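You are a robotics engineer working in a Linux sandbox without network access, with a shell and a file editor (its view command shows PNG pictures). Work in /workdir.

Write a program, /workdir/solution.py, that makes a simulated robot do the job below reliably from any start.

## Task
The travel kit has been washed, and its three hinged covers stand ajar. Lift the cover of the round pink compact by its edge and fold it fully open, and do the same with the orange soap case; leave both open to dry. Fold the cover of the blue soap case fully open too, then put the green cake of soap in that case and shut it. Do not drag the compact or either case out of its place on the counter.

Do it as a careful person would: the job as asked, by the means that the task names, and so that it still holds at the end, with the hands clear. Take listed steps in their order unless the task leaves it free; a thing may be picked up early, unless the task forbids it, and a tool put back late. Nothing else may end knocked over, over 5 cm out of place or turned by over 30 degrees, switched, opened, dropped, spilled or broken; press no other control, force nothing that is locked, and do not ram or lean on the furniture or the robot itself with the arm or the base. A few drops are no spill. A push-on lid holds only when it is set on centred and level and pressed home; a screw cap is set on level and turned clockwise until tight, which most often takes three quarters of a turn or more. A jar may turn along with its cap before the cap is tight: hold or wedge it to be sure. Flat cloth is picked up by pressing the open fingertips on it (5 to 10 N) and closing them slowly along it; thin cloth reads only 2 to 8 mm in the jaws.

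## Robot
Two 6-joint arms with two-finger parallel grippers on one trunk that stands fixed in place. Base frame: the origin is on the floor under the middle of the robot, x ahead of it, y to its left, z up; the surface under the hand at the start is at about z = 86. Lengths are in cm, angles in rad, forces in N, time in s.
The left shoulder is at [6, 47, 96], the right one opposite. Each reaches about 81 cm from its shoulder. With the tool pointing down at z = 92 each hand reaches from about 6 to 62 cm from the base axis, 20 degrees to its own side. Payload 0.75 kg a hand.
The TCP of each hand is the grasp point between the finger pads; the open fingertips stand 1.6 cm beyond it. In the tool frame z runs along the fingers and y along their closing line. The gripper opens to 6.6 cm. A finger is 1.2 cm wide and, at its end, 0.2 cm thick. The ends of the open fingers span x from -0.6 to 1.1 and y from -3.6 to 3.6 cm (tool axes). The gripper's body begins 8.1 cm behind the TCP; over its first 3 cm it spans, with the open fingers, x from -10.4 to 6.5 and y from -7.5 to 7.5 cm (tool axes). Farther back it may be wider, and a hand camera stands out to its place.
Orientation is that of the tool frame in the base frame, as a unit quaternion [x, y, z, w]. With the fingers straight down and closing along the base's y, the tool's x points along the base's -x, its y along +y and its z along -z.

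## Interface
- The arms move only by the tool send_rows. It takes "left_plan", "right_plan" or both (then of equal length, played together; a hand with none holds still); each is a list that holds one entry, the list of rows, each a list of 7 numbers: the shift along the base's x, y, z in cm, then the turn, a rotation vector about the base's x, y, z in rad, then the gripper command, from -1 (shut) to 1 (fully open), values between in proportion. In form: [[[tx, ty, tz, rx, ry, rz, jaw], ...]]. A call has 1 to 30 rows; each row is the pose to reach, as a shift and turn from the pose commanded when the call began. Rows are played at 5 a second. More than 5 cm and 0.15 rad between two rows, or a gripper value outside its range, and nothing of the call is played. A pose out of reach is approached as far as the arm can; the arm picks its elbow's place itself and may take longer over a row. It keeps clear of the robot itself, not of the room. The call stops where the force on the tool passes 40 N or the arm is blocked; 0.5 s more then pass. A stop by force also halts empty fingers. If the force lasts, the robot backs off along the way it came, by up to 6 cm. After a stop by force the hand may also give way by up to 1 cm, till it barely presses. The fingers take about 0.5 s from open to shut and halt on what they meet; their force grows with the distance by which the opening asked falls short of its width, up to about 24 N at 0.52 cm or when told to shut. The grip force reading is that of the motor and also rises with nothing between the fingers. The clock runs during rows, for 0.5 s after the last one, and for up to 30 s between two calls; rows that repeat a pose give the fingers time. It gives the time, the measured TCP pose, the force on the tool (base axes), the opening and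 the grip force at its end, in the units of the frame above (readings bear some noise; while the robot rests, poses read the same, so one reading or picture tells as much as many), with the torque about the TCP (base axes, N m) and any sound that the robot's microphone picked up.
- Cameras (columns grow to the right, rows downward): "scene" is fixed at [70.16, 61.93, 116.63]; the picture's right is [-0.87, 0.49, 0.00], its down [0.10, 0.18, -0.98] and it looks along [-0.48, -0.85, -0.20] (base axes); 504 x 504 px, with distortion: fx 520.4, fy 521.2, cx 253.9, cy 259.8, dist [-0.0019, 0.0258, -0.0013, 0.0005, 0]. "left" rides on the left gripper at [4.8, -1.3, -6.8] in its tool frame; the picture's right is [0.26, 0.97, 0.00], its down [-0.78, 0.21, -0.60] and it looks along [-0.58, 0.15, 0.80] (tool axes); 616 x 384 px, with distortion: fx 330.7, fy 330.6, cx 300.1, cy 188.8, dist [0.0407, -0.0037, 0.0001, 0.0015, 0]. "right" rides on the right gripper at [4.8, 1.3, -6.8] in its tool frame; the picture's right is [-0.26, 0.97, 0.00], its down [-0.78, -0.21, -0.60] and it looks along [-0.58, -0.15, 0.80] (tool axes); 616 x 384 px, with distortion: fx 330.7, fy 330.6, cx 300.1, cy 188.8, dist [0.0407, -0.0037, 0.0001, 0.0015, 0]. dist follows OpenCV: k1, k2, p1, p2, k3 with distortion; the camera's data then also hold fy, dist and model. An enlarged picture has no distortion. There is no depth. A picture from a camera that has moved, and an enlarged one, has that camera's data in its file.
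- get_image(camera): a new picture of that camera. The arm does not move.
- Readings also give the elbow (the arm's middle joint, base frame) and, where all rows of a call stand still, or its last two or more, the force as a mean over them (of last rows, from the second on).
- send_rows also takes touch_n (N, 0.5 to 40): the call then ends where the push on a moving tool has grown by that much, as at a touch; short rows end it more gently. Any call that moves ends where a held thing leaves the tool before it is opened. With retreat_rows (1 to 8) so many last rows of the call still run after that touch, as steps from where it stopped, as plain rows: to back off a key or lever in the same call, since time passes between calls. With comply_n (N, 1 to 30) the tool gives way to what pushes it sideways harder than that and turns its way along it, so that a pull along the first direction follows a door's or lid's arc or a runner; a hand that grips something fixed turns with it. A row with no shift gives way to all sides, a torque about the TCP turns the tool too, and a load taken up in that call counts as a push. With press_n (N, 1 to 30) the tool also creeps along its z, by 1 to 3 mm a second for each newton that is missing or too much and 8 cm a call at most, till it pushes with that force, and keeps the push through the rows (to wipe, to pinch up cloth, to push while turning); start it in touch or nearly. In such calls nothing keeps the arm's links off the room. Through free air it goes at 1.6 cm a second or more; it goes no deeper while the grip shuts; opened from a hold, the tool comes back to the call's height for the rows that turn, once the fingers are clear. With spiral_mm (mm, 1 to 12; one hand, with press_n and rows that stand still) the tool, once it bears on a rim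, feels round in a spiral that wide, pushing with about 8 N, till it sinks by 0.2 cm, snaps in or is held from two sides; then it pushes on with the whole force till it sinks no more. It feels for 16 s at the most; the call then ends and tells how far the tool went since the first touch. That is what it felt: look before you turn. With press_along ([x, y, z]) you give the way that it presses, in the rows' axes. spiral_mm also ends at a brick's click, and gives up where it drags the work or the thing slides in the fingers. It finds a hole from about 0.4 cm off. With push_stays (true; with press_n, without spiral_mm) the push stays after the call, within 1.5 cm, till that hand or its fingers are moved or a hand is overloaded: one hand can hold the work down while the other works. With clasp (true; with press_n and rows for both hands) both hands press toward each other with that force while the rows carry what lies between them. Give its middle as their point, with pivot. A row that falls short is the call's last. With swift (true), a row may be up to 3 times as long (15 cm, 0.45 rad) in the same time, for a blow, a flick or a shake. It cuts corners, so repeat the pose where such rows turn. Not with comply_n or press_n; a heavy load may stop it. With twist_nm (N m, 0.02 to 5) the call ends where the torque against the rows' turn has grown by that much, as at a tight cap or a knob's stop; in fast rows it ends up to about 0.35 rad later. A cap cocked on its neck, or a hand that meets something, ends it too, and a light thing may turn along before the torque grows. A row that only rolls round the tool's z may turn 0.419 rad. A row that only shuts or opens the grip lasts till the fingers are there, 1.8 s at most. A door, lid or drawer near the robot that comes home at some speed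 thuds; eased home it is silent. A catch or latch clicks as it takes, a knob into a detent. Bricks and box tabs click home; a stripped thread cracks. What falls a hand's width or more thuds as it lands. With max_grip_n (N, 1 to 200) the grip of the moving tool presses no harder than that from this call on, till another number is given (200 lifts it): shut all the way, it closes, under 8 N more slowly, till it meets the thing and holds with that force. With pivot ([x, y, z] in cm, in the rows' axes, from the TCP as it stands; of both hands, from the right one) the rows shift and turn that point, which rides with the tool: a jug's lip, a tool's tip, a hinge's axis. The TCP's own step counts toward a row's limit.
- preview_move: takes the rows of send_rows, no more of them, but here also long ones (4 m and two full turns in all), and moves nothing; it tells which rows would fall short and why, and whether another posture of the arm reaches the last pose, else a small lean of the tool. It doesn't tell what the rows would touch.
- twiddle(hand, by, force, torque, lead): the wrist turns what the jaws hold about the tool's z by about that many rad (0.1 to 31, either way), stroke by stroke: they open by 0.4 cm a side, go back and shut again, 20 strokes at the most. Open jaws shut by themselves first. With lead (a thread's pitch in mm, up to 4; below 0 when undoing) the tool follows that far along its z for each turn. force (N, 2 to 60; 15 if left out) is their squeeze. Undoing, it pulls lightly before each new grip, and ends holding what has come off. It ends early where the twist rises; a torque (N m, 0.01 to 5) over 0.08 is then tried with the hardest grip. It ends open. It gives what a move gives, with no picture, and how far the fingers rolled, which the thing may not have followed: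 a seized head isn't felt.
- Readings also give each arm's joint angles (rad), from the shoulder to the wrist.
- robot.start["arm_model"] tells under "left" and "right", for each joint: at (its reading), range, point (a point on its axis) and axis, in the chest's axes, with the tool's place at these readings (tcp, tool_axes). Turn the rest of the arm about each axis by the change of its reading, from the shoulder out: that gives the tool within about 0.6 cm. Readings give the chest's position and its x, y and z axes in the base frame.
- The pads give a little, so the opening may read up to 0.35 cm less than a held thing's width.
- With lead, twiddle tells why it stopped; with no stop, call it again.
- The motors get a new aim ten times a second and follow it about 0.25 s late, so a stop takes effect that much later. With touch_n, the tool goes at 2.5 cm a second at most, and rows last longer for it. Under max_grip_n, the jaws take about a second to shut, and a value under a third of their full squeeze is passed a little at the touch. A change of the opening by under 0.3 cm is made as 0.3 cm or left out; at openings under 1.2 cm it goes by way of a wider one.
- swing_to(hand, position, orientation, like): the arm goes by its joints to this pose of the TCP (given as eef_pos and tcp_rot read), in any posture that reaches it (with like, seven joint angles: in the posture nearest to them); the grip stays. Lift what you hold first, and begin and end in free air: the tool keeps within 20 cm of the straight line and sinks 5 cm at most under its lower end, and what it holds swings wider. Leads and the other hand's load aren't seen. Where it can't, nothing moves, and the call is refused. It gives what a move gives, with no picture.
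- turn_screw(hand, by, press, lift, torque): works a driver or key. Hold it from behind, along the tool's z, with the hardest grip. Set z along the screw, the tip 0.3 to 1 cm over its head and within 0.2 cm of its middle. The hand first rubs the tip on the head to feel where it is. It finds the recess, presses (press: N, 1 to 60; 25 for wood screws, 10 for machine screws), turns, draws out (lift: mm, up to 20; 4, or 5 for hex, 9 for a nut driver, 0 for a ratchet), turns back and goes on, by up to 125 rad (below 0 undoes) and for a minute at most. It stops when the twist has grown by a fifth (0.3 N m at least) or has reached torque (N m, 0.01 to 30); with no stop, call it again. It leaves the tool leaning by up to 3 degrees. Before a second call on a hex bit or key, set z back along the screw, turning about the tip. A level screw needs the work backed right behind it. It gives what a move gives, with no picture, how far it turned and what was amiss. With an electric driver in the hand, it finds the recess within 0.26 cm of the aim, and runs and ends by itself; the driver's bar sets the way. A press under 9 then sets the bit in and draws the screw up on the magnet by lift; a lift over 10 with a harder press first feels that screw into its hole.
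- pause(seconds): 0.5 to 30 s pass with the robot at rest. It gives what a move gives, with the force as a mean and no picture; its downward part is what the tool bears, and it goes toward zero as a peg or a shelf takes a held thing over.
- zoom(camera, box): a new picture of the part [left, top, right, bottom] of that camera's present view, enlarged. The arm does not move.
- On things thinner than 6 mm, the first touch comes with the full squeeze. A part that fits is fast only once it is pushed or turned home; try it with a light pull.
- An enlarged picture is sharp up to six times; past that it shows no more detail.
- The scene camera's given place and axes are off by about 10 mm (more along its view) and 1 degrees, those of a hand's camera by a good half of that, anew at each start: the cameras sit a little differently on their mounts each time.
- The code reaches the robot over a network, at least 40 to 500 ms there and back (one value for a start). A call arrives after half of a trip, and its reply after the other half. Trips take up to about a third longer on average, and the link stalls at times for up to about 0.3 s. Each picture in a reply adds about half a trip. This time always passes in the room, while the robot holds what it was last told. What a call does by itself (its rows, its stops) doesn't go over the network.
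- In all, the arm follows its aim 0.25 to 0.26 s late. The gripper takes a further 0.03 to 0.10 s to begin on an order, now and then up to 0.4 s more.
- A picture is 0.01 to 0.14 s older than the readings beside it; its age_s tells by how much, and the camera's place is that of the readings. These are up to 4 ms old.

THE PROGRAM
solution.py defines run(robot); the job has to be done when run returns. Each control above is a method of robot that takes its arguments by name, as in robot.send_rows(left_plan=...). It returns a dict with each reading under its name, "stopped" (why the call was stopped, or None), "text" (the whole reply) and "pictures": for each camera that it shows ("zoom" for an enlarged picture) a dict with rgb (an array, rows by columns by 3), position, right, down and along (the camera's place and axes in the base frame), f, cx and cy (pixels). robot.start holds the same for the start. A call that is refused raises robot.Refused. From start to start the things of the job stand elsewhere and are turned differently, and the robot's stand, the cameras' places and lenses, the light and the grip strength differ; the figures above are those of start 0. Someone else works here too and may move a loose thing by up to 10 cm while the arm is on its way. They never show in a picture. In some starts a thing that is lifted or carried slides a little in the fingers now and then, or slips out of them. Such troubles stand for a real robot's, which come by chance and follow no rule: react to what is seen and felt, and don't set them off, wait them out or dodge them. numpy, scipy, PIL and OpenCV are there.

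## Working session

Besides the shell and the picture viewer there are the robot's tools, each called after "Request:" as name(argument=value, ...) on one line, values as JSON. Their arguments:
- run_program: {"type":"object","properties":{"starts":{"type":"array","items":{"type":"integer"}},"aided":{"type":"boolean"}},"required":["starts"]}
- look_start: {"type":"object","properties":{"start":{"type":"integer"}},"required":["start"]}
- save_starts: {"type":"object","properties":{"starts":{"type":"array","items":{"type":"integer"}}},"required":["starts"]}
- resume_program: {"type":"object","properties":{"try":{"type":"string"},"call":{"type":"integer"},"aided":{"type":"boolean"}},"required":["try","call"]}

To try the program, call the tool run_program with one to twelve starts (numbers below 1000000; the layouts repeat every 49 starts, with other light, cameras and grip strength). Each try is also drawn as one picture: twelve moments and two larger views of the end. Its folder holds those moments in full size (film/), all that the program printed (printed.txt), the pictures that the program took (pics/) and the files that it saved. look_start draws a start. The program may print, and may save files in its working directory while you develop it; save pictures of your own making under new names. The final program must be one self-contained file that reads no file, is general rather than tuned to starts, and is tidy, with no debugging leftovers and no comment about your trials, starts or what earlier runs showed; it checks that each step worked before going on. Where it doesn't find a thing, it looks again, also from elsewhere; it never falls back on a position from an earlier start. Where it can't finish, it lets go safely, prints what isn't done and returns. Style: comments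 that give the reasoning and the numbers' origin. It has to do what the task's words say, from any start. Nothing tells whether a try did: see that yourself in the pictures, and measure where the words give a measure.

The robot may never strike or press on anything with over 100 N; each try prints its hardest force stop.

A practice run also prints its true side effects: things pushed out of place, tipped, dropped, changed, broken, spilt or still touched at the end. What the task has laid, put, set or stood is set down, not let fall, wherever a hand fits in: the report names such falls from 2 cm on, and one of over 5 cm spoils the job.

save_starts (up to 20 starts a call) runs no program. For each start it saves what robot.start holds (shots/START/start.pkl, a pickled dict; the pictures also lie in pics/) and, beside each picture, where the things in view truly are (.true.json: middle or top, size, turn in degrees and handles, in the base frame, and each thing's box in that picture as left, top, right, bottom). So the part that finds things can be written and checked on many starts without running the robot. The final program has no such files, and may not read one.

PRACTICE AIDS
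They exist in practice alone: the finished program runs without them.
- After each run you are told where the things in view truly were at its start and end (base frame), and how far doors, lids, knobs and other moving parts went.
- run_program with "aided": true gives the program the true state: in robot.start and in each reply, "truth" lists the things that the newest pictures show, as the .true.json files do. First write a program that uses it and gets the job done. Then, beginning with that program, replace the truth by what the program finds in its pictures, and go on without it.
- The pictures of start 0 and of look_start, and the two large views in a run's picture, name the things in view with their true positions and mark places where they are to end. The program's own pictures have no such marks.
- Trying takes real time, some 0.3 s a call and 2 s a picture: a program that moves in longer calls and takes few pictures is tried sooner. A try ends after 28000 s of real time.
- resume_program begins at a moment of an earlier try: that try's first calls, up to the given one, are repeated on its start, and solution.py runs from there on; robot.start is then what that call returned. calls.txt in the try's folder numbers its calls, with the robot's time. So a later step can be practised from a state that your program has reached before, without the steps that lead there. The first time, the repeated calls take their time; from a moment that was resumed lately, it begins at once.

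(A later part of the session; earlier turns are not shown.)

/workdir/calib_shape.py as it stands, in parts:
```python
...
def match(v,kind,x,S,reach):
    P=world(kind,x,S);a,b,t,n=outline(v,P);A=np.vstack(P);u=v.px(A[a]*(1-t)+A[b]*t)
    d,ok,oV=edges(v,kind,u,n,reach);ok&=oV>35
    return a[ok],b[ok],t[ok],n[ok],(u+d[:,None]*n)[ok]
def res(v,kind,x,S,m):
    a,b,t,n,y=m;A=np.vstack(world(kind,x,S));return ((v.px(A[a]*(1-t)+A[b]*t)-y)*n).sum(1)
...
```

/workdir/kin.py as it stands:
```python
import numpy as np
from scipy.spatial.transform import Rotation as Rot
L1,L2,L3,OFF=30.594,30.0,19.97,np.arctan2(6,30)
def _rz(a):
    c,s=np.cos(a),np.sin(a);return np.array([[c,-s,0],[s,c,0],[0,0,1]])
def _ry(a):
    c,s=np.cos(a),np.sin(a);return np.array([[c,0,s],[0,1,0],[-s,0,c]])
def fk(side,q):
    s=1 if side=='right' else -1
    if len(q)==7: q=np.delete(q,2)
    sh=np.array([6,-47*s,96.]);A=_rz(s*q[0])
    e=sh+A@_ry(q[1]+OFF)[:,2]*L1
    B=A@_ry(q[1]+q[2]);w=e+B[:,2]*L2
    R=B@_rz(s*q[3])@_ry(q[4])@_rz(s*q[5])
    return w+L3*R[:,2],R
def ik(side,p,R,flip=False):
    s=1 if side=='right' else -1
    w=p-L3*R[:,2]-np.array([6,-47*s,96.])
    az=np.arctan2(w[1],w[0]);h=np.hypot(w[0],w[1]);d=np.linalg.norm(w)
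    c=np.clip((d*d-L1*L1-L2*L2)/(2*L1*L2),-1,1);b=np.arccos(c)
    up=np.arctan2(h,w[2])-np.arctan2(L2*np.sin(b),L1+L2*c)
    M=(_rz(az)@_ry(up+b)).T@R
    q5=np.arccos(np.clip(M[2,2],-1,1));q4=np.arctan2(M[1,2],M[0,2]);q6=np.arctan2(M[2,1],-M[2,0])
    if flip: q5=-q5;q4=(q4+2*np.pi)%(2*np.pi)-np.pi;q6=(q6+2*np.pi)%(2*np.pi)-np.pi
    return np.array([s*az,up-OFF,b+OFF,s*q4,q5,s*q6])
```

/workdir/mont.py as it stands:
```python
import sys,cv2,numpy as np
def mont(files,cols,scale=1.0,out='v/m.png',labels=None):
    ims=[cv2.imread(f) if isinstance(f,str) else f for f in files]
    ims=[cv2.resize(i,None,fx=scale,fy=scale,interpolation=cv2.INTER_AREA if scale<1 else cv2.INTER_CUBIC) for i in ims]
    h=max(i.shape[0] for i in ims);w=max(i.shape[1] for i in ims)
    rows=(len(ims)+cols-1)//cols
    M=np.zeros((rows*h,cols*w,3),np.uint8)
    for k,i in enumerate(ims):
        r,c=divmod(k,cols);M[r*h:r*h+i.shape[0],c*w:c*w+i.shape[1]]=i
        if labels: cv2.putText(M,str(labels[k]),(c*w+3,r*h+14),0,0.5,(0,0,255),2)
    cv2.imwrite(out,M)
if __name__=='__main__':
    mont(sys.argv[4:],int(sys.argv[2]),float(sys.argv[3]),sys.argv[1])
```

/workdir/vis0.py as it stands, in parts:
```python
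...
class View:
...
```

View /workdir/v/m.png

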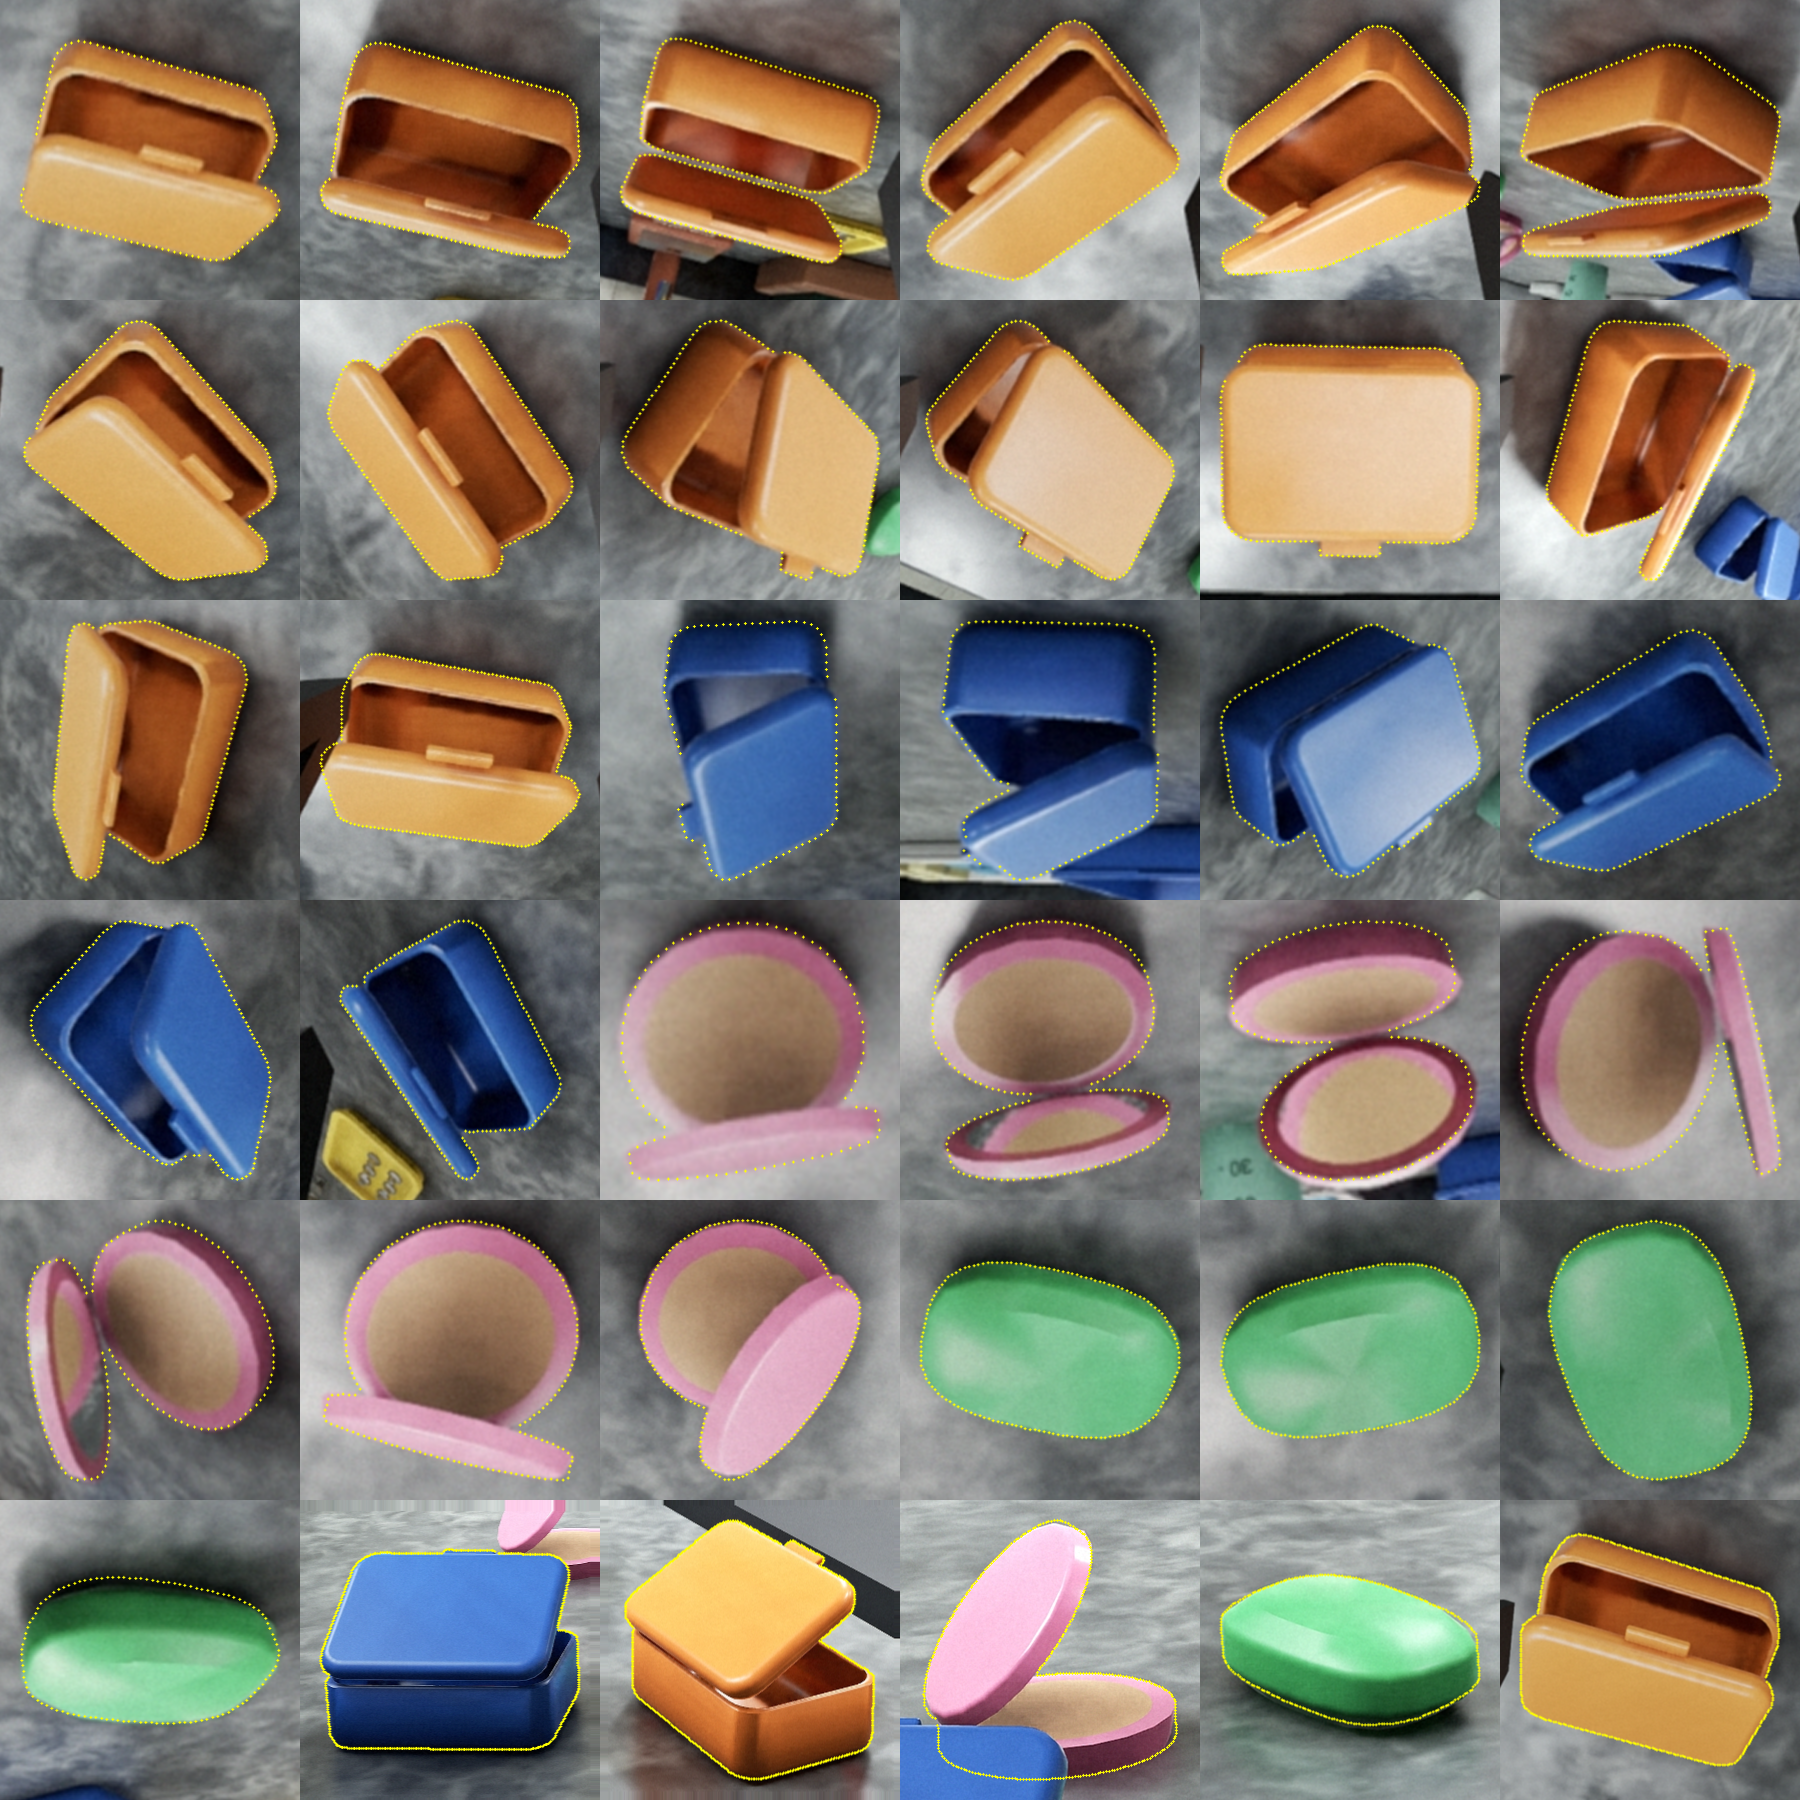

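View /workdir/start0/pics/000_scene.png

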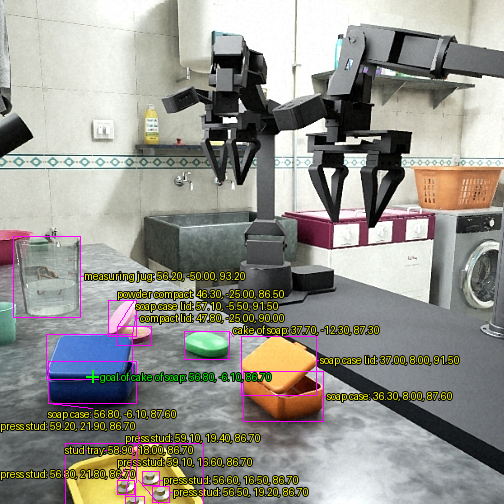

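```bash
cd /workdir && python3 lay.py; cat runs/005_start0/printed.txt | head -40; cat runs/006_start0/printed.txt | head -60
```

```text
 0 | c 83 46 | o 49 63 | b 73 65 hingedir rel L   106 R    21 | s 67 47 | b-o 24.9 b-s 20.1 b-c 21.6 s-c 15.3 s-o 20.3
 1 | c 78 56 | o 47 75 | b 66 72 hingedir rel L   -12 R   -97 | s 70 48 | b-o 19.8 b-s 23.6 b-c 19.4 s-c 12.1 s-o 31.5
 2 | c 64 64 | o 36 87 | b 64 83 hingedir rel L   -95 R  -173 | s 45 67 | b-o 28.4 b-s 25.7 b-c 18.9 s-c 19.0 s-o 20.4
 3 | c 74 50 | o 42 70 | b 62 67 hingedir rel L  -173 R    93 | s 55 54 | b-o 20.1 b-s 17.2 b-c 20.5 s-c 19.0 s-o 17.9
 4 | c 87 42 | o 54 57 | b 72 51 hingedir rel L   153 R    56 | s 76 27 | b-o 18.8 b-s 25.1 b-c 17.3 s-c 21.7 s-o 30.7
 5 | c 72 51 | o 40 72 | b 61 64 hingedir rel L    46 R   -51 | s 51 51 | b-o 20.8 b-s 21.8 b-c 16.2 s-c 24.0 s-o 21.2
 6 | c 88 55 | o 56 68 | b 72 69 hingedir rel L    33 R   -50 | s 68 47 | b-o 15.7 b-s 22.3 b-c 22.5 s-c 21.7 s-o 22.5
 7 | c 75 55 | o 44 74 | b 69 71 hingedir rel L    81 R    -3 | s 65 48 | b-o 25.1 b-s 23.7 b-c 17.3 s-c 13.2 s-o 29.5
 8 | c 74 50 | o 41 71 | b 61 73 hingedir rel L   160 R    71 | s 54 57 | b-o 20.1 b-s 19.1 b-c 25.6 s-c 19.8 s-o 15.7
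 9 | c 73 39 | o 39 63 | b 50 61 hingedir rel L    28 R   -87 | s 53 48 | b-o 13.3 b-s 14.5 b-c 26.2 s-c 19.6 s-o 16.0
10 | c 89 48 | o 56 61 | b 84 65 hingedir rel L    26 R   -51 | s 79 43 | b-o 28.1 b-s 22.2 b-c 18.3 s-c 12.0 s-o 26.0
11 | c 81 43 | o 47 61 | b 58 63 hingedir rel L    74 R   -28 | s 63 47 | b-o 11.9 b-s 15.4 b-c 28.2 s-c 18.3 s-o 17.0
12 | c 77 54 | o 46 72 | b 65 67 hingedir rel L   100 R     9 | s 59 53 | b-o 19.9 b-s 16.4 b-c 17.6 s-c 18.4 s-o 20.7
13 | c 75 49 | o 42 70 | b 65 68 hingedir rel L    -1 R   -91 | s 53 52 | b-o 22.7 b-s 23.8 b-c 20.6 s-c 22.3 s-o 18.1
14 | c 73 39 | o 38 63 | b 65 54 hingedir rel L  -110 R   146 | s 64 39 | b-o 27.2 b-s 17.3 b-c 15.3 s-c 9.7 s-o 27.1
15 | c 64 58 | o 34 81 | b 60 80 hingedir rel L  -124 R   153 | s 48 61 | b-o 26.1 b-s 24.6 b-c 22.0 s-c 16.7 s-o 21.3
16 | c 73 40 | o 39 63 | b 57 58 hingedir rel L     2 R  -108 | s 60 41 | b-o 18.0 b-s 17.8 b-c 20.7 s-c 15.4 s-o 23.0
17 | c 68 54 | o 37 77 | b 51 67 hingedir rel L  -143 R   113 | s 47 59 | b-o 15.4 b-s 11.4 b-c 19.3 s-c 21.9 s-o 17.3
18 | c 66 66 | o 39 88 | b 63 80 hingedir rel L   -99 R   179 | s 54 59 | b-o 25.7 b-s 23.4 b-c 14.5 s-c 15.3 s-o 30.1
19 | c 73 51 | o 40 72 | b 59 68 hingedir rel L    96 R     1 | s 54 47 | b-o 18.6 b-s 26.0 b-c 20.5 s-c 23.1 s-o 24.9
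20 | c 80 52 | o 48 69 | b 72 61 hingedir rel L   -89 R  -179 | s 69 48 | b-o 24.3 b-s 14.0 b-c 12.1 s-c 13.2 s-o 25.9
21 | c 74 51 | o 42 72 | b 59 73 hingedir rel L  -102 R   168 | s 60 49 | b-o 17.4 b-s 24.8 b-c 25.6 s-c 15.8 s-o 24.5
22 | c 63 63 | o 35 86 | b 63 79 hingedir rel L  -138 R   139 | s 55 68 | b-o 29.0 b-s 13.4 b-c 15.5 s-c 9.0 s-o 25.5
23 | c 75 49 | o 42 70 | b 58 61 hingedir rel L    80 R   -24 | s 56 44 | b-o 16.0 b-s 22.2 b-c 19.1 s-c 25.1 s-o 25.9
24 | c 71 48 | o 39 70 | b 58 64 hingedir rel L   -18 R  -119 | s 59 42 | b-o 19.3 b-s 24.7 b-c 19.2 s-c 18.5 s-o 28.4
25 | c 72 51 | o 40 72 | b 68 70 hingedir rel L   -75 R  -161 | s 58 56 | b-o 27.7 b-s 18.2 b-c 19.2 s-c 14.5 s-o 20.4
26 | c 75 54 | o 44 73 | b 70 74 hingedir rel L   -59 R  -141 | s 67 50 | b-o 26.2 b-s 24.9 b-c 21.5 s-c 9.9 s-o 28.8
27 | c 64 58 | o 34 82 | b 48 67 hingedir rel L   123 R    14 | s 45 55 | b-o 18.0 b-s 15.8 b-c 16.8 s-c 23.8 s-o 26.5
28 | c 76 54 | o 45 73 | b 65 69 hingedir rel L  -134 R   137 | s 58 59 | b-o 20.7 b-s 13.4 b-c 18.1 s-c 18.6 s-o 16.9
29 | c 80 51 | o 47 68 | b 62 68 hingedir rel L   113 R    20 | s 66 47 | b-o 14.3 b-s 20.9 b-c 24.7 s-c 15.1 s-o 24.2
30 | c 77 35 | o 43 58 | b 57 56 hingedir rel L    -2 R  -115 | s 58 43 | b-o 16.1 b-s 14.4 b-c 24.6 s-c 19.0 s-o 16.2
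31 | c 65 57 | o 35 81 | b 59 73 hingedir rel L   109 R    19 | s 48 60 | b-o 24.8 b-s 19.1 b-c 16.4 s-c 16.9 s-o 21.2
32 | c 69 54 | o 37 76 | b 47 68 hingedir rel L   -49 R  -158 | s 60 47 | b-o 10.9 b-s 21.1 b-c 23.6 s-c 13.5 s-o 31.1
33 | c 80 51 | o 48 69 | b 75 64 hingedir rel L  -151 R   125 | s 65 42 | b-o 27.8 b-s 25.9 b-c 13.6 s-c 19.2 s-o 27.4
34 | c 65 57 | o 35 81 | b 58 79 hingedir rel L   128 R    43 | s 55 55 | b-o 23.6 b-s 25.8 b-c 22.5 s-c 12.2 s-o 28.0
35 | c 77 35 | o 42 58 | b 61 56 hingedir rel L     9 R   -97 | s 67 41 | b-o 21.3 b-s 15.2 b-c 23.1 s-c 9.9 s-o 24.7
36 | c 81 45 | o 48 63 | b 66 61 hingedir rel L   -27 R  -121 | s 65 45 | b-o 18.9 b-s 17.5 b-c 21.0 s-c 16.8 s-o 20.6
37 | c 72 38 | o 38 62 | b 56 56 hingedir rel L  -152 R    96 | s 61 41 | b-o 19.3 b-s 17.0 b-c 20.6 s-c 12.7 s-o 23.8
38 | c 72 51 | o 40 73 | b 61 63 hingedir rel L  -153 R   108 | s 57 43 | b-o 21.9 b-s 24.5 b-c 14.4 s-c 22.4 s-o 29.5
39 | c 74 42 | o 41 64 | b 67 53 hingedir rel L  -119 R   138 | s 65 35 | b-o 26.4 b-s 20.7 b-c 11.5 s-c 16.1 s-o 29.3
40 | c 75 53 | o 44 73 | b 65 70 hingedir rel L   174 R    86 | s 64 45 | b-o 21.7 b-s 25.3 b-c 19.0 s-c 15.6 s-o 29.5
41 | c 76 45 | o 42 65 | b 65 59 hingedir rel L   174 R    76 | s 63 42 | b-o 22.6 b-s 19.8 b-c 17.1 s-c 14.9 s-o 25.3
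42 | c 80 46 | o 47 64 | b 69 64 hingedir rel L   -48 R  -138 | s 60 52 | b-o 22.1 b-s 16.0 b-c 21.9 s-c 20.2 s-o 14.6
43 | c 68 54 | o 37 77 | b 58 76 hingedir rel L  -169 R   103 | s 49 62 | b-o 21.2 b-s 18.6 b-c 23.0 s-c 19.7 s-o 16.1
44 | c 73 40 | o 39 63 | b 61 63 hingedir rel L     1 R   -98 | s 56 47 | b-o 23.9 b-s 20.5 b-c 23.3 s-c 17.2 s-o 18.3
45 | c 85 50 | o 52 65 | b 79 66 hingedir rel L    49 R   -32 | s 76 40 | b-o 27.2 b-s 26.0 b-c 17.6 s-c 13.6 s-o 30.5
46 | c 69 54 | o 37 76 | b 59 74 hingedir rel L   128 R    39 | s 47 60 | b-o 21.4 b-s 20.8 b-c 21.5 s-c 21.9 s-o 16.1
47 | c 75 55 | o 44 75 | b 62 73 hingedir rel L   -60 R  -149 | s 68 50 | b-o 18.6 b-s 22.8 b-c 21.2 s-c 9.6 s-o 30.7
48 | c 73 59 | o 43 79 | b 64 77 hingedir rel L  -166 R   111 | s 64 53 | b-o 21.0 b-s 24.1 b-c 21.2 s-c 11.2 s-o 29.7
swing cmd [ 30.   8. 103.] p [ 29.84   7.91 102.9 ] rerr [ 0.5  0.2 -0.2] F [-0.6 -2.6  4.7] lid 29.8 case [36.3, 8.0, 87.6] -90.0 0
time_s: 1.1
left_eef_pos: [29.84, 7.91, 102.9]
left_tcp_rot: [0.002, 1.0, 0.004, -0.002]
left_wrist_force: [-0.6, -2.6, 4.7]
left_moment: [0.3, 0.09, 0.05]
left_finger_gap: 6.61
left_gripper_force: 0.1
left_joint angles: [1.023, 0.353, 0.0, 1.194, 0.002, 1.604, 1.019]
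left_elbow: [14.29, 33.42, 122.09]
right_eef_pos: [29.25, -20.01, 114.14]
right_tcp_rot: [-0.001, 1.0, -0.003, -0.003]
right_wrist_force: [-3.8, -2.0, -4.4]
right_moment: [0.06, -0.13, -0.03]
right_finger_gap: 6.61
right_gripper_force: 0.0
right_joint angles: [0.857, 0.035, 0.0, 1.255, 0.003, 1.861, 0.857]
right_elbow: [10.6, -41.69, 125.81]
chest position: [-0.0, 0.01, 96.0]
chest axes: [[1.0, 0.0, 0.0], [0.0, 1.0, 0.0], [0.0, 0.0, 1.0]]
dict_keys([])
above cmd [31.5  8.  97. ] p [31.22  7.95 96.63] rerr [ 0.2  0.2 -0.2] F [ 1.6 -2.6  5.2] lid 29.8 case [36.3, 8.0, 87.6] -90.0 0
dict_keys([])
down cmd [31.5  8.  93.5] p [31.34  7.97 93.3 ] rerr [ 0.2  0.2 -0.2] F [ 0.3 -2.7  5.3] lid 29.8 case [36.3, 8.0, 87.6] -90.0 0
30 cmd [32.78  8.   93.35] p [32.5   8.29 92.74] rerr [ 0.5  0.3 -0.2] F [-8.8 14.  -2.5] lid 29.8 case [36.3, 8.0, 87.6] -90.0 0
36 cmd [33.19  8.   93.99] p [32.87  8.25 93.33] rerr [ 0.5  0.3 -0.2] F [-11.   14.5  -3. ] lid 29.8 case [36.3, 8.0, 87.6] -90.0 0
42 cmd [33.68  8.   94.58] p [33.49  8.26 93.87] rerr [ 0.5  0.3 -0.2] F [-10.2  13.   -3.1] lid 29.8 case [36.8, 8.0, 87.6] -89.0 0
48 cmd [34.22  8.   95.12] p [34.12  8.24 94.41] rerr [ 0.5  0.5 -0.2] F [-11.1  14.1  -3.9] lid 29.7 case [37.2, 8.0, 87.6] -89.0 0
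54 cmd [34.81  8.   95.61] p [34.62  8.14 94.92] rerr [ 0.5  0.5 -0.2] F [-12.2  15.1  -4.4] lid 29.7 case [37.6, 8.0, 87.6] -88.0 0
60 cmd [35.45  8.   96.02] p [35.21  8.21 95.3 ] rerr [ 0.5  0.5 -0.2] F [-10.5  14.   -4.4] lid 29.7 case [37.7, 8.0, 87.6] -88.0 0
66 cmd [36.13  8.   96.37] p [35.94  8.11 95.74] rerr [ 0.5  0.5 -0.2] F [-13.1  15.7  -4.8] lid 29.7 case [37.7, 8.0, 87.6] -88.0 0
72 cmd [36.84  8.   96.64] p [36.66  8.09 96.03] rerr [ 0.5  0.5 -0.1] F [-12.3  14.5  -5.4] lid 29.7 case [37.7, 8.0, 87.6] -88.0 0
78 cmd [37.58  8.   96.84] p [37.41  8.12 96.28] rerr [ 0.5  0.5 -0.2] F [-12.7  14.6  -5.1] lid 29.7 case [37.7, 8.0, 87.6] -88.0 0
84 cmd [38.34  8.   96.96] p [38.04  8.05 96.23] rerr [ 0.5  0.6 -0.1] F [-13.8  15.5  -5.4] lid 29.7 case [37.7, 8.0, 87.6] -88.0 0
90 cmd [39.1  8.  97. ] p [38.76  8.09 96.32] rerr [ 0.5  0.5 -0.1] F [-14.8  16.5  -5.4] lid 29.7 case [37.7, 8.0, 87.6] -88.0 0
96 cmd [39.86  8.   96.96] p [39.63  8.15 96.16] rerr [ 0.5  0.6 -0.2] F [-15.   16.   -5.8] lid 29.7 case [37.7, 8.0, 87.6] -88.0 0
102 cmd [40.62  8.   96.84] p [40.31  8.1  96.04] rerr [ 0.5  0.6 -0.1] F [-15.7  16.1  -5.5] lid 29.7 case [37.7, 8.0, 87.6] -88.0 0
108 cmd [41.36  8.   96.64] p [41.14  8.04 95.84] rerr [ 0.5  0.6 -0.2] F [-15.8  16.9  -4.8] lid 29.7 case [37.7, 8.0, 87.6] -88.0 0
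114 cmd [42.07  8.   96.37] p [41.83  8.07 95.61] rerr [ 0.5  0.6 -0.2] F [-17.6  17.4  -5.3] lid 29.7 case [37.7, 8.0, 87.6] -88.0 0
120 cmd [42.75  8.   96.02] p [42.5   8.02 95.29] rerr [ 0.5  0.6 -0.1] F [-17.3  16.6  -5.1] lid 29.7 case [37.7, 8.0, 87.6] -88.0 0
swing cmd [ 28.61   8.   100.52] p [28.66  7.98 98.92] rerr [2.2 0.7 0.5] lid 29.8 case ([36.3, 8.0, 87.6], -90.0, 0)
front cmd [28.61  8.   92.52] p [28.51  7.94 92.28] rerr [0.4 0.3 0.2] lid 29.8 case ([36.3, 8.0, 87.6], -90.0, 0)
in cmd [32.2   8.   91.62] p [31.97  8.24 91.02] rerr [0.9 0.5 0.4] lid 29.8 case ([36.3, 8.0, 87.6], -90.0, 0)
14 cmd [32.2   8.   91.62] p [31.99  8.23 91.03] rerr [0.8 0.5 0.5] lid 29.8 case ([36.3, 8.0, 87.6], -90.0, 0)
20 cmd [32.39  8.   92.25] p [32.19  8.38 91.05] rerr [1.7 0.5 0.3] lid 29.8 case ([36.3, 8.0, 87.6], -90.0, 0)
26 cmd [32.65  8.   92.86] p [32.44  8.41 91.11] rerr [2.3 0.8 0.1] lid 29.8 case ([36.3, 8.0, 87.6], -90.0, 0)
32 cmd [32.99  8.   93.47] p [32.87  8.53 91.34] rerr [2.6 0.8 0.3] lid 29.8 case ([36.3, 8.0, 87.6], -90.0, 0)
38 cmd [33.43  8.   94.11] p [33.32  8.45 91.94] rerr [ 2.6  0.5 -0.1] lid 29.8 case ([36.3, 8.0, 87.6], -90.0, 0)
44 cmd [33.94  8.   94.7 ] p [33.74  8.41 92.52] rerr [ 2.5  0.8 -0.1] lid 29.9 case ([36.3, 8.0, 87.6], -90.0, 0)
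50 cmd [34.5   8.   95.24] p [34.24  8.34 93.09] rerr [ 2.6  1.1 -0.2] lid 29.9 case ([36.6, 8.0, 87.9], -90.0, 4)
56 cmd [35.11  8.   95.72] p [34.84  8.2  93.67] rerr [2.5 1.2 0.1] lid 29.9 case ([36.9, 7.9, 88.1], -90.0, 9)
62 cmd [35.77  8.   96.13] p [35.51  8.18 94.02] rerr [ 2.3  1.1 -0.4] lid 29.9 case ([37.5, 8.0, 88.2], -90.0, 10)
68 cmd [36.46  8.   96.48] p [36.16  8.12 94.76] rerr [ 1.6  1.1 -0.5] lid 30.0 case ([37.8, 8.0, 88.4], -90.0, 15)
74 cmd [37.18  8.   96.75] p [36.78  8.15 95.87] rerr [ 1.   0.2 -0.2] lid 30.1 case ([38.0, 8.0, 88.7], -90.0, 21)
80 cmd [37.93  8.   96.95] p [37.65  8.12 96.22] rerr [0.7 0.2 0. ] lid 30.2 case ([38.3, 8.0, 88.9], -90.0, 26)
86 cmd [38.69  8.   97.08] p [38.38  8.12 96.34] rerr [ 0.6  0.4 -0.1] lid 30.2 case ([38.5, 8.0, 89.1], -90.0, 30)
92 cmd [39.46  8.   97.13] p [39.15  8.09 96.4 ] rerr [ 0.8  0.3 -0.1] lid 30.2 case ([38.8, 8.0, 89.3], -90.0, 35)
98 cmd [40.23  8.   97.1 ] p [40.    8.09 96.39] rerr [0.7 0.5 0.1] lid 30.2 case ([39.1, 8.0, 89.4], -90.0, 40)
104 cmd [41.  8. 97.] p [40.7   8.05 96.3 ] rerr [ 0.8  0.4 -0.3] lid 30.2 case ([39.3, 8.0, 89.5], -90.0, 44)
110 cmd [41.74  8.   96.82] p [41.48  8.03 96.14] rerr [0.6 0.4 0.1] lid 30.2 case ([39.6, 8.0, 89.6], -90.0, 49)
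116 cmd [42.46  8.   96.56] p [42.25  8.   95.83] rerr [0.7 0.3 0.1] lid 27.5 case ([42.0, 8.0, 89.7], -90.0, 86)
122 cmd [43.04  8.   96.24] p [42.85  8.06 95.57] rerr [0.8 0.5 0.1] lid 27.5 case ([41.8, 8.0, 89.6], -90.0, 83)
128 cmd [43.58  8.   95.86] p [43.38  8.01 95.18] rerr [0.8 0.5 0.1] lid 27.5 case ([41.8, 8.0, 89.6], -90.0, 83)
up cmd [ 40.58   8.   103.86] p [ 40.85   8.   100.95] rerr [2.4 1.9 0.1] lid 27.5 case ([41.8, 8.0, 89.6], -90.0, 83)
wait cmd [ 40.58   8.   103.86] p [ 40.81   8.04 101.06] rerr [2.4 1.9 0.1] lid 27.5 case ([41.8, 8.0, 89.6], -90.0, 83)
wait cmd [ 40.58   8.   103.86] p [ 40.8    8.03 101.11] rerr [2.3 1.8 0.1] lid 27.5 case ([41.8, 8.0, 89.6], -90.0, 83)
wait cmd [ 40.58   8.   103.86] p [ 40.8    8.01 101.16] rerr [2.3 1.8 0.1] lid 27.5 case ([41.8, 8.0, 89.6], -90.0, 83)
swing cmd [ 40.12 -25.   101.49] p [ 40.26 -25.02 100.35] rerr [-1.2  1.4 -0.4] lid 50.0 case ([46.3, -25.0, 86.5], -90.0, 0)
front cmd [ 40.12 -25.    93.49] p [ 40.26 -25.06  93.52] rerr [ 0.  -0.   0.2] lid 50.0 case ([46.3, -25.0, 86.5], -90.0, 0)
in cmd [ 43.44 -25.    91.26] p [ 43.07 -25.32  90.67] rerr [-0.7  0.6  0.3] lid 50.0 case ([46.3, -25.0, 86.5], -90.0, 0)
34 cmd [ 43.44 -25.    91.26] p [ 43.11 -25.3   90.7 ] rerr [-0.5  0.7  0.2] lid 50.0 case ([46.3, -25.0, 86.5], -90.0, 0)
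40 cmd [ 43.82 -25.    91.76] p [ 43.39 -25.27  90.82] rerr [-0.7  0.9  0.3] lid 50.0 case ([46.3, -25.0, 86.5], -90.0, 0)
46 cmd [ 44.25 -25.    92.22] p [ 43.77 -25.27  91.  ] rerr [-1.   1.1  0.2] lid 50.0 case ([46.3, -25.0, 86.5], -90.0, 0)
52 cmd [ 44.74 -25.    92.66] p [ 44.25 -25.22  91.14] rerr [-1.4  1.4 -0.1] lid 50.0 case ([46.3, -25.0, 86.5], -90.0, 0)
58 cmd [ 45.32 -25.    93.12] p [ 44.69 -25.27  91.05] rerr [-1.9  1.9 -0.1] lid 50.0 case ([46.3, -25.0, 86.5], -90.0, 0)
64 cmd [ 45.94 -25.    93.52] p [ 45.45 -25.29  91.43] rerr [-2.   2.3 -0.1] lid 50.3 case ([46.9, -25.1, 86.6], -86.0, 2)
70 cmd [ 46.6  -25.    93.85] p [ 45.97 -25.28  91.77] rerr [-1.8  1.8  0.2] lid 51.4 case ([47.5, -25.1, 86.6], -86.0, 2)
76 cmd [ 47.28 -25.    94.11] p [ 46.77 -25.08  92.81] rerr [-1.   1.2  0.2] lid 53.3 case ([47.9, -25.1, 86.8], -87.0, 6)
82 cmd [ 47.99 -25.    94.31] p [ 47.52 -25.11  93.62] rerr [-0.5  0.6  0.1] lid 55.1 case ([48.0, -25.1, 87.1], -87.0, 10)
88 cmd [ 48.71 -25.    94.43] p [ 48.23 -25.01  93.78] rerr [-0.4  0.5  0.1] lid 55.1 case ([48.1, -25.1, 87.3], -87.0, 15)
94 cmd [ 49.44 -25.    94.48] p [ 48.92 -25.07  94.02] rerr [-0.1  0.7  0.2] lid 55.1 case ([48.3, -25.1, 87.6], -87.0, 19)
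100 cmd [ 50.17 -25.    94.46] p [ 49.89 -25.01  94.13] rerr [-0.3  0.3  0.2] lid 55.0 case ([48.5, -25.1, 87.9], -87.0, 26)
106 cmd [ 50.89 -25.    94.36] p [ 50.53 -24.99  94.11] rerr [0.1 0.2 0. ] lid 47.3 case ([48.9, -25.0, 88.4], -88.0, 38)
112 cmd [ 51.59 -25.    94.2 ] p [ 51.23 -25.04  93.62] rerr [-0.6  0.5 -0.1] lid 18.7 case ([50.6, -25.0, 89.3], -88.0, 69)
118 cmd [ 52.27 -25.    93.96] p [ 51.94 -25.07  93.47] rerr [-0.3  0.1  0.2] lid 13.3 case ([51.2, -25.1, 89.4], -88.0, 80)
124 cmd [ 52.93 -25.    93.66] p [ 52.72 -25.13  93.4 ] rerr [-0.2  0.3  0.2] lid 13.5 case ([51.5, -25.1, 89.4], -89.0, 86)
130 cmd [ 53.55 -25.    93.29] p [ 53.24 -25.05  92.58] rerr [-0.3  0.7  0.1] lid 17.0 case ([51.7, -25.2, 89.5], -89.0, 88)
up cmd [ 50.55 -25.   101.29] p [ 50.14 -25.23  98.62] rerr [-1.5  2.9  0.1] lid 17.2 case ([51.1, -25.4, 89.3], -88.0, 79)
wait cmd [ 50.55 -25.   101.29] p [ 50.1  -25.21  98.68] rerr [-1.5  2.9  0.1] lid 17.2 case ([51.1, -25.4, 89.3], -88.0, 79)
wait cmd [ 50.55 -25.   101.29] p [ 50.11 -25.21  98.79] rerr [-1.4  2.9  0.1] lid 17.2 case ([51.1, -25.4, 89.3], -88.0, 79)
wait cmd [ 50.55 -25.   101.29] p [ 50.12 -25.21  98.84] rerr [-1.4  2.9  0.1] lid 17.2 case ([51.1, -25.4, 89.3], -88.0, 79)
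```

```bash
cd /workdir
cat > ba.py <<'EOF'
from calib_shape import *
from kin import fk,_rz,_ry,L1,L2,L3,OFF
np.set_printoptions(precision=2,suppress=True,linewidth=200)
V=pickle.load(open('runs/009_start0/views.pkl','rb'));S,X=pickle.load(open('shape.pkl','rb'))
lst=[(i,'orange') for i in range(14)]+[(i,'blue') for i in(14,15,16,29,31,32)]+[(i,'compact') for i in range(18,25)]+[(i,'soap') for i in range(25,29)]
M=[]
for (i,k),x in zip(lst,X):
    v=View(V[i][5]);m=match(v,k,x,S,3);r0=res(v,k,x,S,m)
    J=np.array([(res(v,k,x+1e-4*e,S,m)-r0)/1e-4 for e in np.eye(6)]).T;w=1/(1+(r0/0.7)**2)
    H=J.T@(J*w[:,None])/4/0.5**2;C=np.linalg.inv(H)
    side,p,R,q=V[i][:4];pf,Rf=fk(side,q)
    M.append(dict(i=i,k=k,x=x,C=C,side=side,q=np.delete(q,2),c=v.c,Rc=v.R,p=p,R=R))
    print(i,k,side,'sd',np.sqrt(np.diag(C))[:3]*10,np.sqrt(np.diag(C))[3:]/D,'fk',pf-p,Rot.from_matrix(Rf@R.T).as_rotvec()/D,'cam',R.T@(v.c-p))
pickle.dump(M,open('meas.pkl','wb'))
EOF
python3 ba.py
```

```text
0 orange left sd [0.42 0.28 0.65] [0.6  0.67 0.47] fk [ 0.04 -0.02 -0.06] [0.1  0.08 0.03] cam [ 4.74 -1.34 -6.92]
1 orange left sd [0.34 0.21 0.28] [0.32 0.28 0.39] fk [-0.03 -0.06  0.  ] [0.   0.13 0.03] cam [ 4.75 -1.29 -6.82]
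2 orange left sd [0.55 0.26 0.2 ] [0.31 0.22 0.65] fk [-0.02  0.01 -0.05] [0.03 0.09 0.08] cam [ 4.67 -1.33 -6.84]
3 orange left sd [0.18 0.2  0.33] [0.52 0.34 0.29] fk [ 0.02 -0.   -0.01] [0.07 0.06 0.01] cam [ 4.72 -1.27 -6.88]
4 orange left sd [0.2  0.26 0.26] [0.4  0.23 0.34] fk [ 0.04 -0.04  0.03] [ 0.03 -0.03 -0.17] cam [ 4.67 -1.27 -6.85]
5 orange left sd [0.38 0.44 0.21] [0.26 0.19 0.51] fk [ 0.03 -0.02  0.02] [ 0.07 -0.02  0.02] cam [ 4.65 -1.32 -6.82]
6 orange left sd [0.19 0.21 0.32] [0.52 0.33 0.3 ] fk [-0.02 -0.05  0.01] [-0.12  0.04 -0.17] cam [ 4.77 -1.31 -6.92]
7 orange left sd [0.24 0.2  0.28] [0.31 0.33 0.32] fk [ 0.03  0.01 -0.04] [0.01 0.15 0.05] cam [ 4.77 -1.32 -6.83]
8 orange left sd [0.27 0.62 0.37] [0.49 0.37 0.28] fk [ 0.06 -0.01 -0.03] [ 0.04 -0.09  0.05] cam [ 4.75 -1.17 -6.81]
9 orange left sd [0.24 0.31 0.33] [0.48 0.3  0.22] fk [ 0.06 -0.03 -0.01] [ 0.    0.02 -0.1 ] cam [ 4.75 -1.15 -6.84]
10 orange left sd [0.22 0.43 0.45] [0.55 0.45 0.36] fk [ 0.03 -0.02 -0.04] [ 0.03 -0.05  0.06] cam [ 4.77 -1.17 -7.1 ]
11 orange left sd [0.4  0.26 0.37] [0.34 0.33 0.52] fk [ 0.05 -0.06 -0.  ] [0.04 0.09 0.15] cam [ 4.68 -1.2  -6.86]
12 orange left sd [0.44 0.32 0.4 ] [0.5  0.37 0.52] fk [-0.02 -0.02 -0.05] [ 0.18  0.08 -0.01] cam [ 4.82 -1.39 -6.89]
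13 orange left sd [0.16 0.17 0.21] [0.31 0.31 0.23] fk [ 0.03 -0.06 -0.05] [ 0.04 -0.02 -0.05] cam [ 4.72 -1.33 -6.86]
14 blue left sd [1.15 1.17 1.1 ] [1.04 0.75 0.55] fk [ 0.04 -0.03 -0.02] [ 0.03 -0.04  0.02] cam [ 4.65 -1.32 -6.87]
15 blue left sd [1.08 0.87 0.57] [0.45 0.47 0.49] fk [-0.01 -0.07 -0.05] [ 0.1   0.07 -0.07] cam [ 4.67 -1.28 -6.79]
16 blue left sd [0.28 0.85 0.48] [0.69 0.36 0.63] fk [ 0.03 -0.03  0.05] [-0.   -0.14 -0.04] cam [ 4.73 -1.12 -6.75]
29 blue right sd [0.45 0.34 0.56] [0.5  0.71 0.58] fk [ 0.02  0.   -0.07] [-0.03  0.15 -0.03] cam [ 4.7   1.25 -6.79]
31 blue right sd [0.55 0.2  0.47] [0.37 0.51 0.36] fk [0.   0.06 0.03] [ 0.03  0.04 -0.02] cam [ 4.73  1.34 -6.71]
32 blue right sd [0.22 0.46 0.31] [0.36 0.31 0.54] fk [ 0.05  0.02 -0.05] [-0.03 -0.11 -0.01] cam [ 4.78  1.2  -6.75]
18 compact right sd [0.63 0.3  1.11] [1.5  0.6  1.61] fk [ 0.05  0.   -0.03] [-0.07  0.12  0.03] cam [ 4.65  1.3  -6.8 ]
19 compact right sd [0.41 0.15 0.35] [0.47 0.23 0.66] fk [0.04 0.06 0.03] [0.05 0.05 0.01] cam [ 4.68  1.29 -6.76]
20 compact right sd [0.82 0.31 0.31] [0.55 0.34 0.99] fk [-0.    0.03  0.  ] [-0.03  0.07 -0.  ] cam [ 4.7   1.26 -6.75]
21 compact right sd [0.52 0.48 0.66] [1.16 0.28 1.11] fk [-0.    0.09  0.01] [0.2  0.   0.18] cam [ 4.72  1.33 -6.74]
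22 compact right sd [0.56 0.41 0.45] [0.54 0.29 0.73] fk [0.04 0.01 0.04] [-0.03 -0.02 -0.07] cam [ 4.74  1.21 -6.72]
23 compact right sd [0.24 0.14 0.36] [0.64 0.2  0.69] fk [-0.02  0.05 -0.03] [0.05 0.14 0.04] cam [ 4.66  1.23 -6.79]
24 compact right sd [0.13 0.18 0.34] [0.63 0.22 0.65] fk [-0.    0.08 -0.05] [0.06 0.09 0.1 ] cam [ 4.76  1.31 -6.77]
25 soap right sd [0.29 0.25 0.43] [0.93 0.7  0.74] fk [ 0.08  0.05 -0.  ] [ 0.07 -0.05  0.03] cam [ 4.7   1.22 -6.76]
26 soap right sd [0.27 0.12 0.34] [0.76 0.78 0.7 ] fk [0.05 0.03 0.03] [ 0.1  -0.04 -0.08] cam [ 4.71  1.26 -6.79]
27 soap right sd [0.2  0.28 0.39] [0.71 0.88 0.31] fk [ 0.07  0.07 -0.01] [-0.03 -0.05  0.05] cam [ 4.73  1.17 -6.79]
28 soap right sd [1.34 1.02 0.91] [1.02 0.84 2.15] fk [-0.04  0.03 -0.01] [-0.08  0.1   0.18] cam [ 4.7   1.21 -6.78]
```

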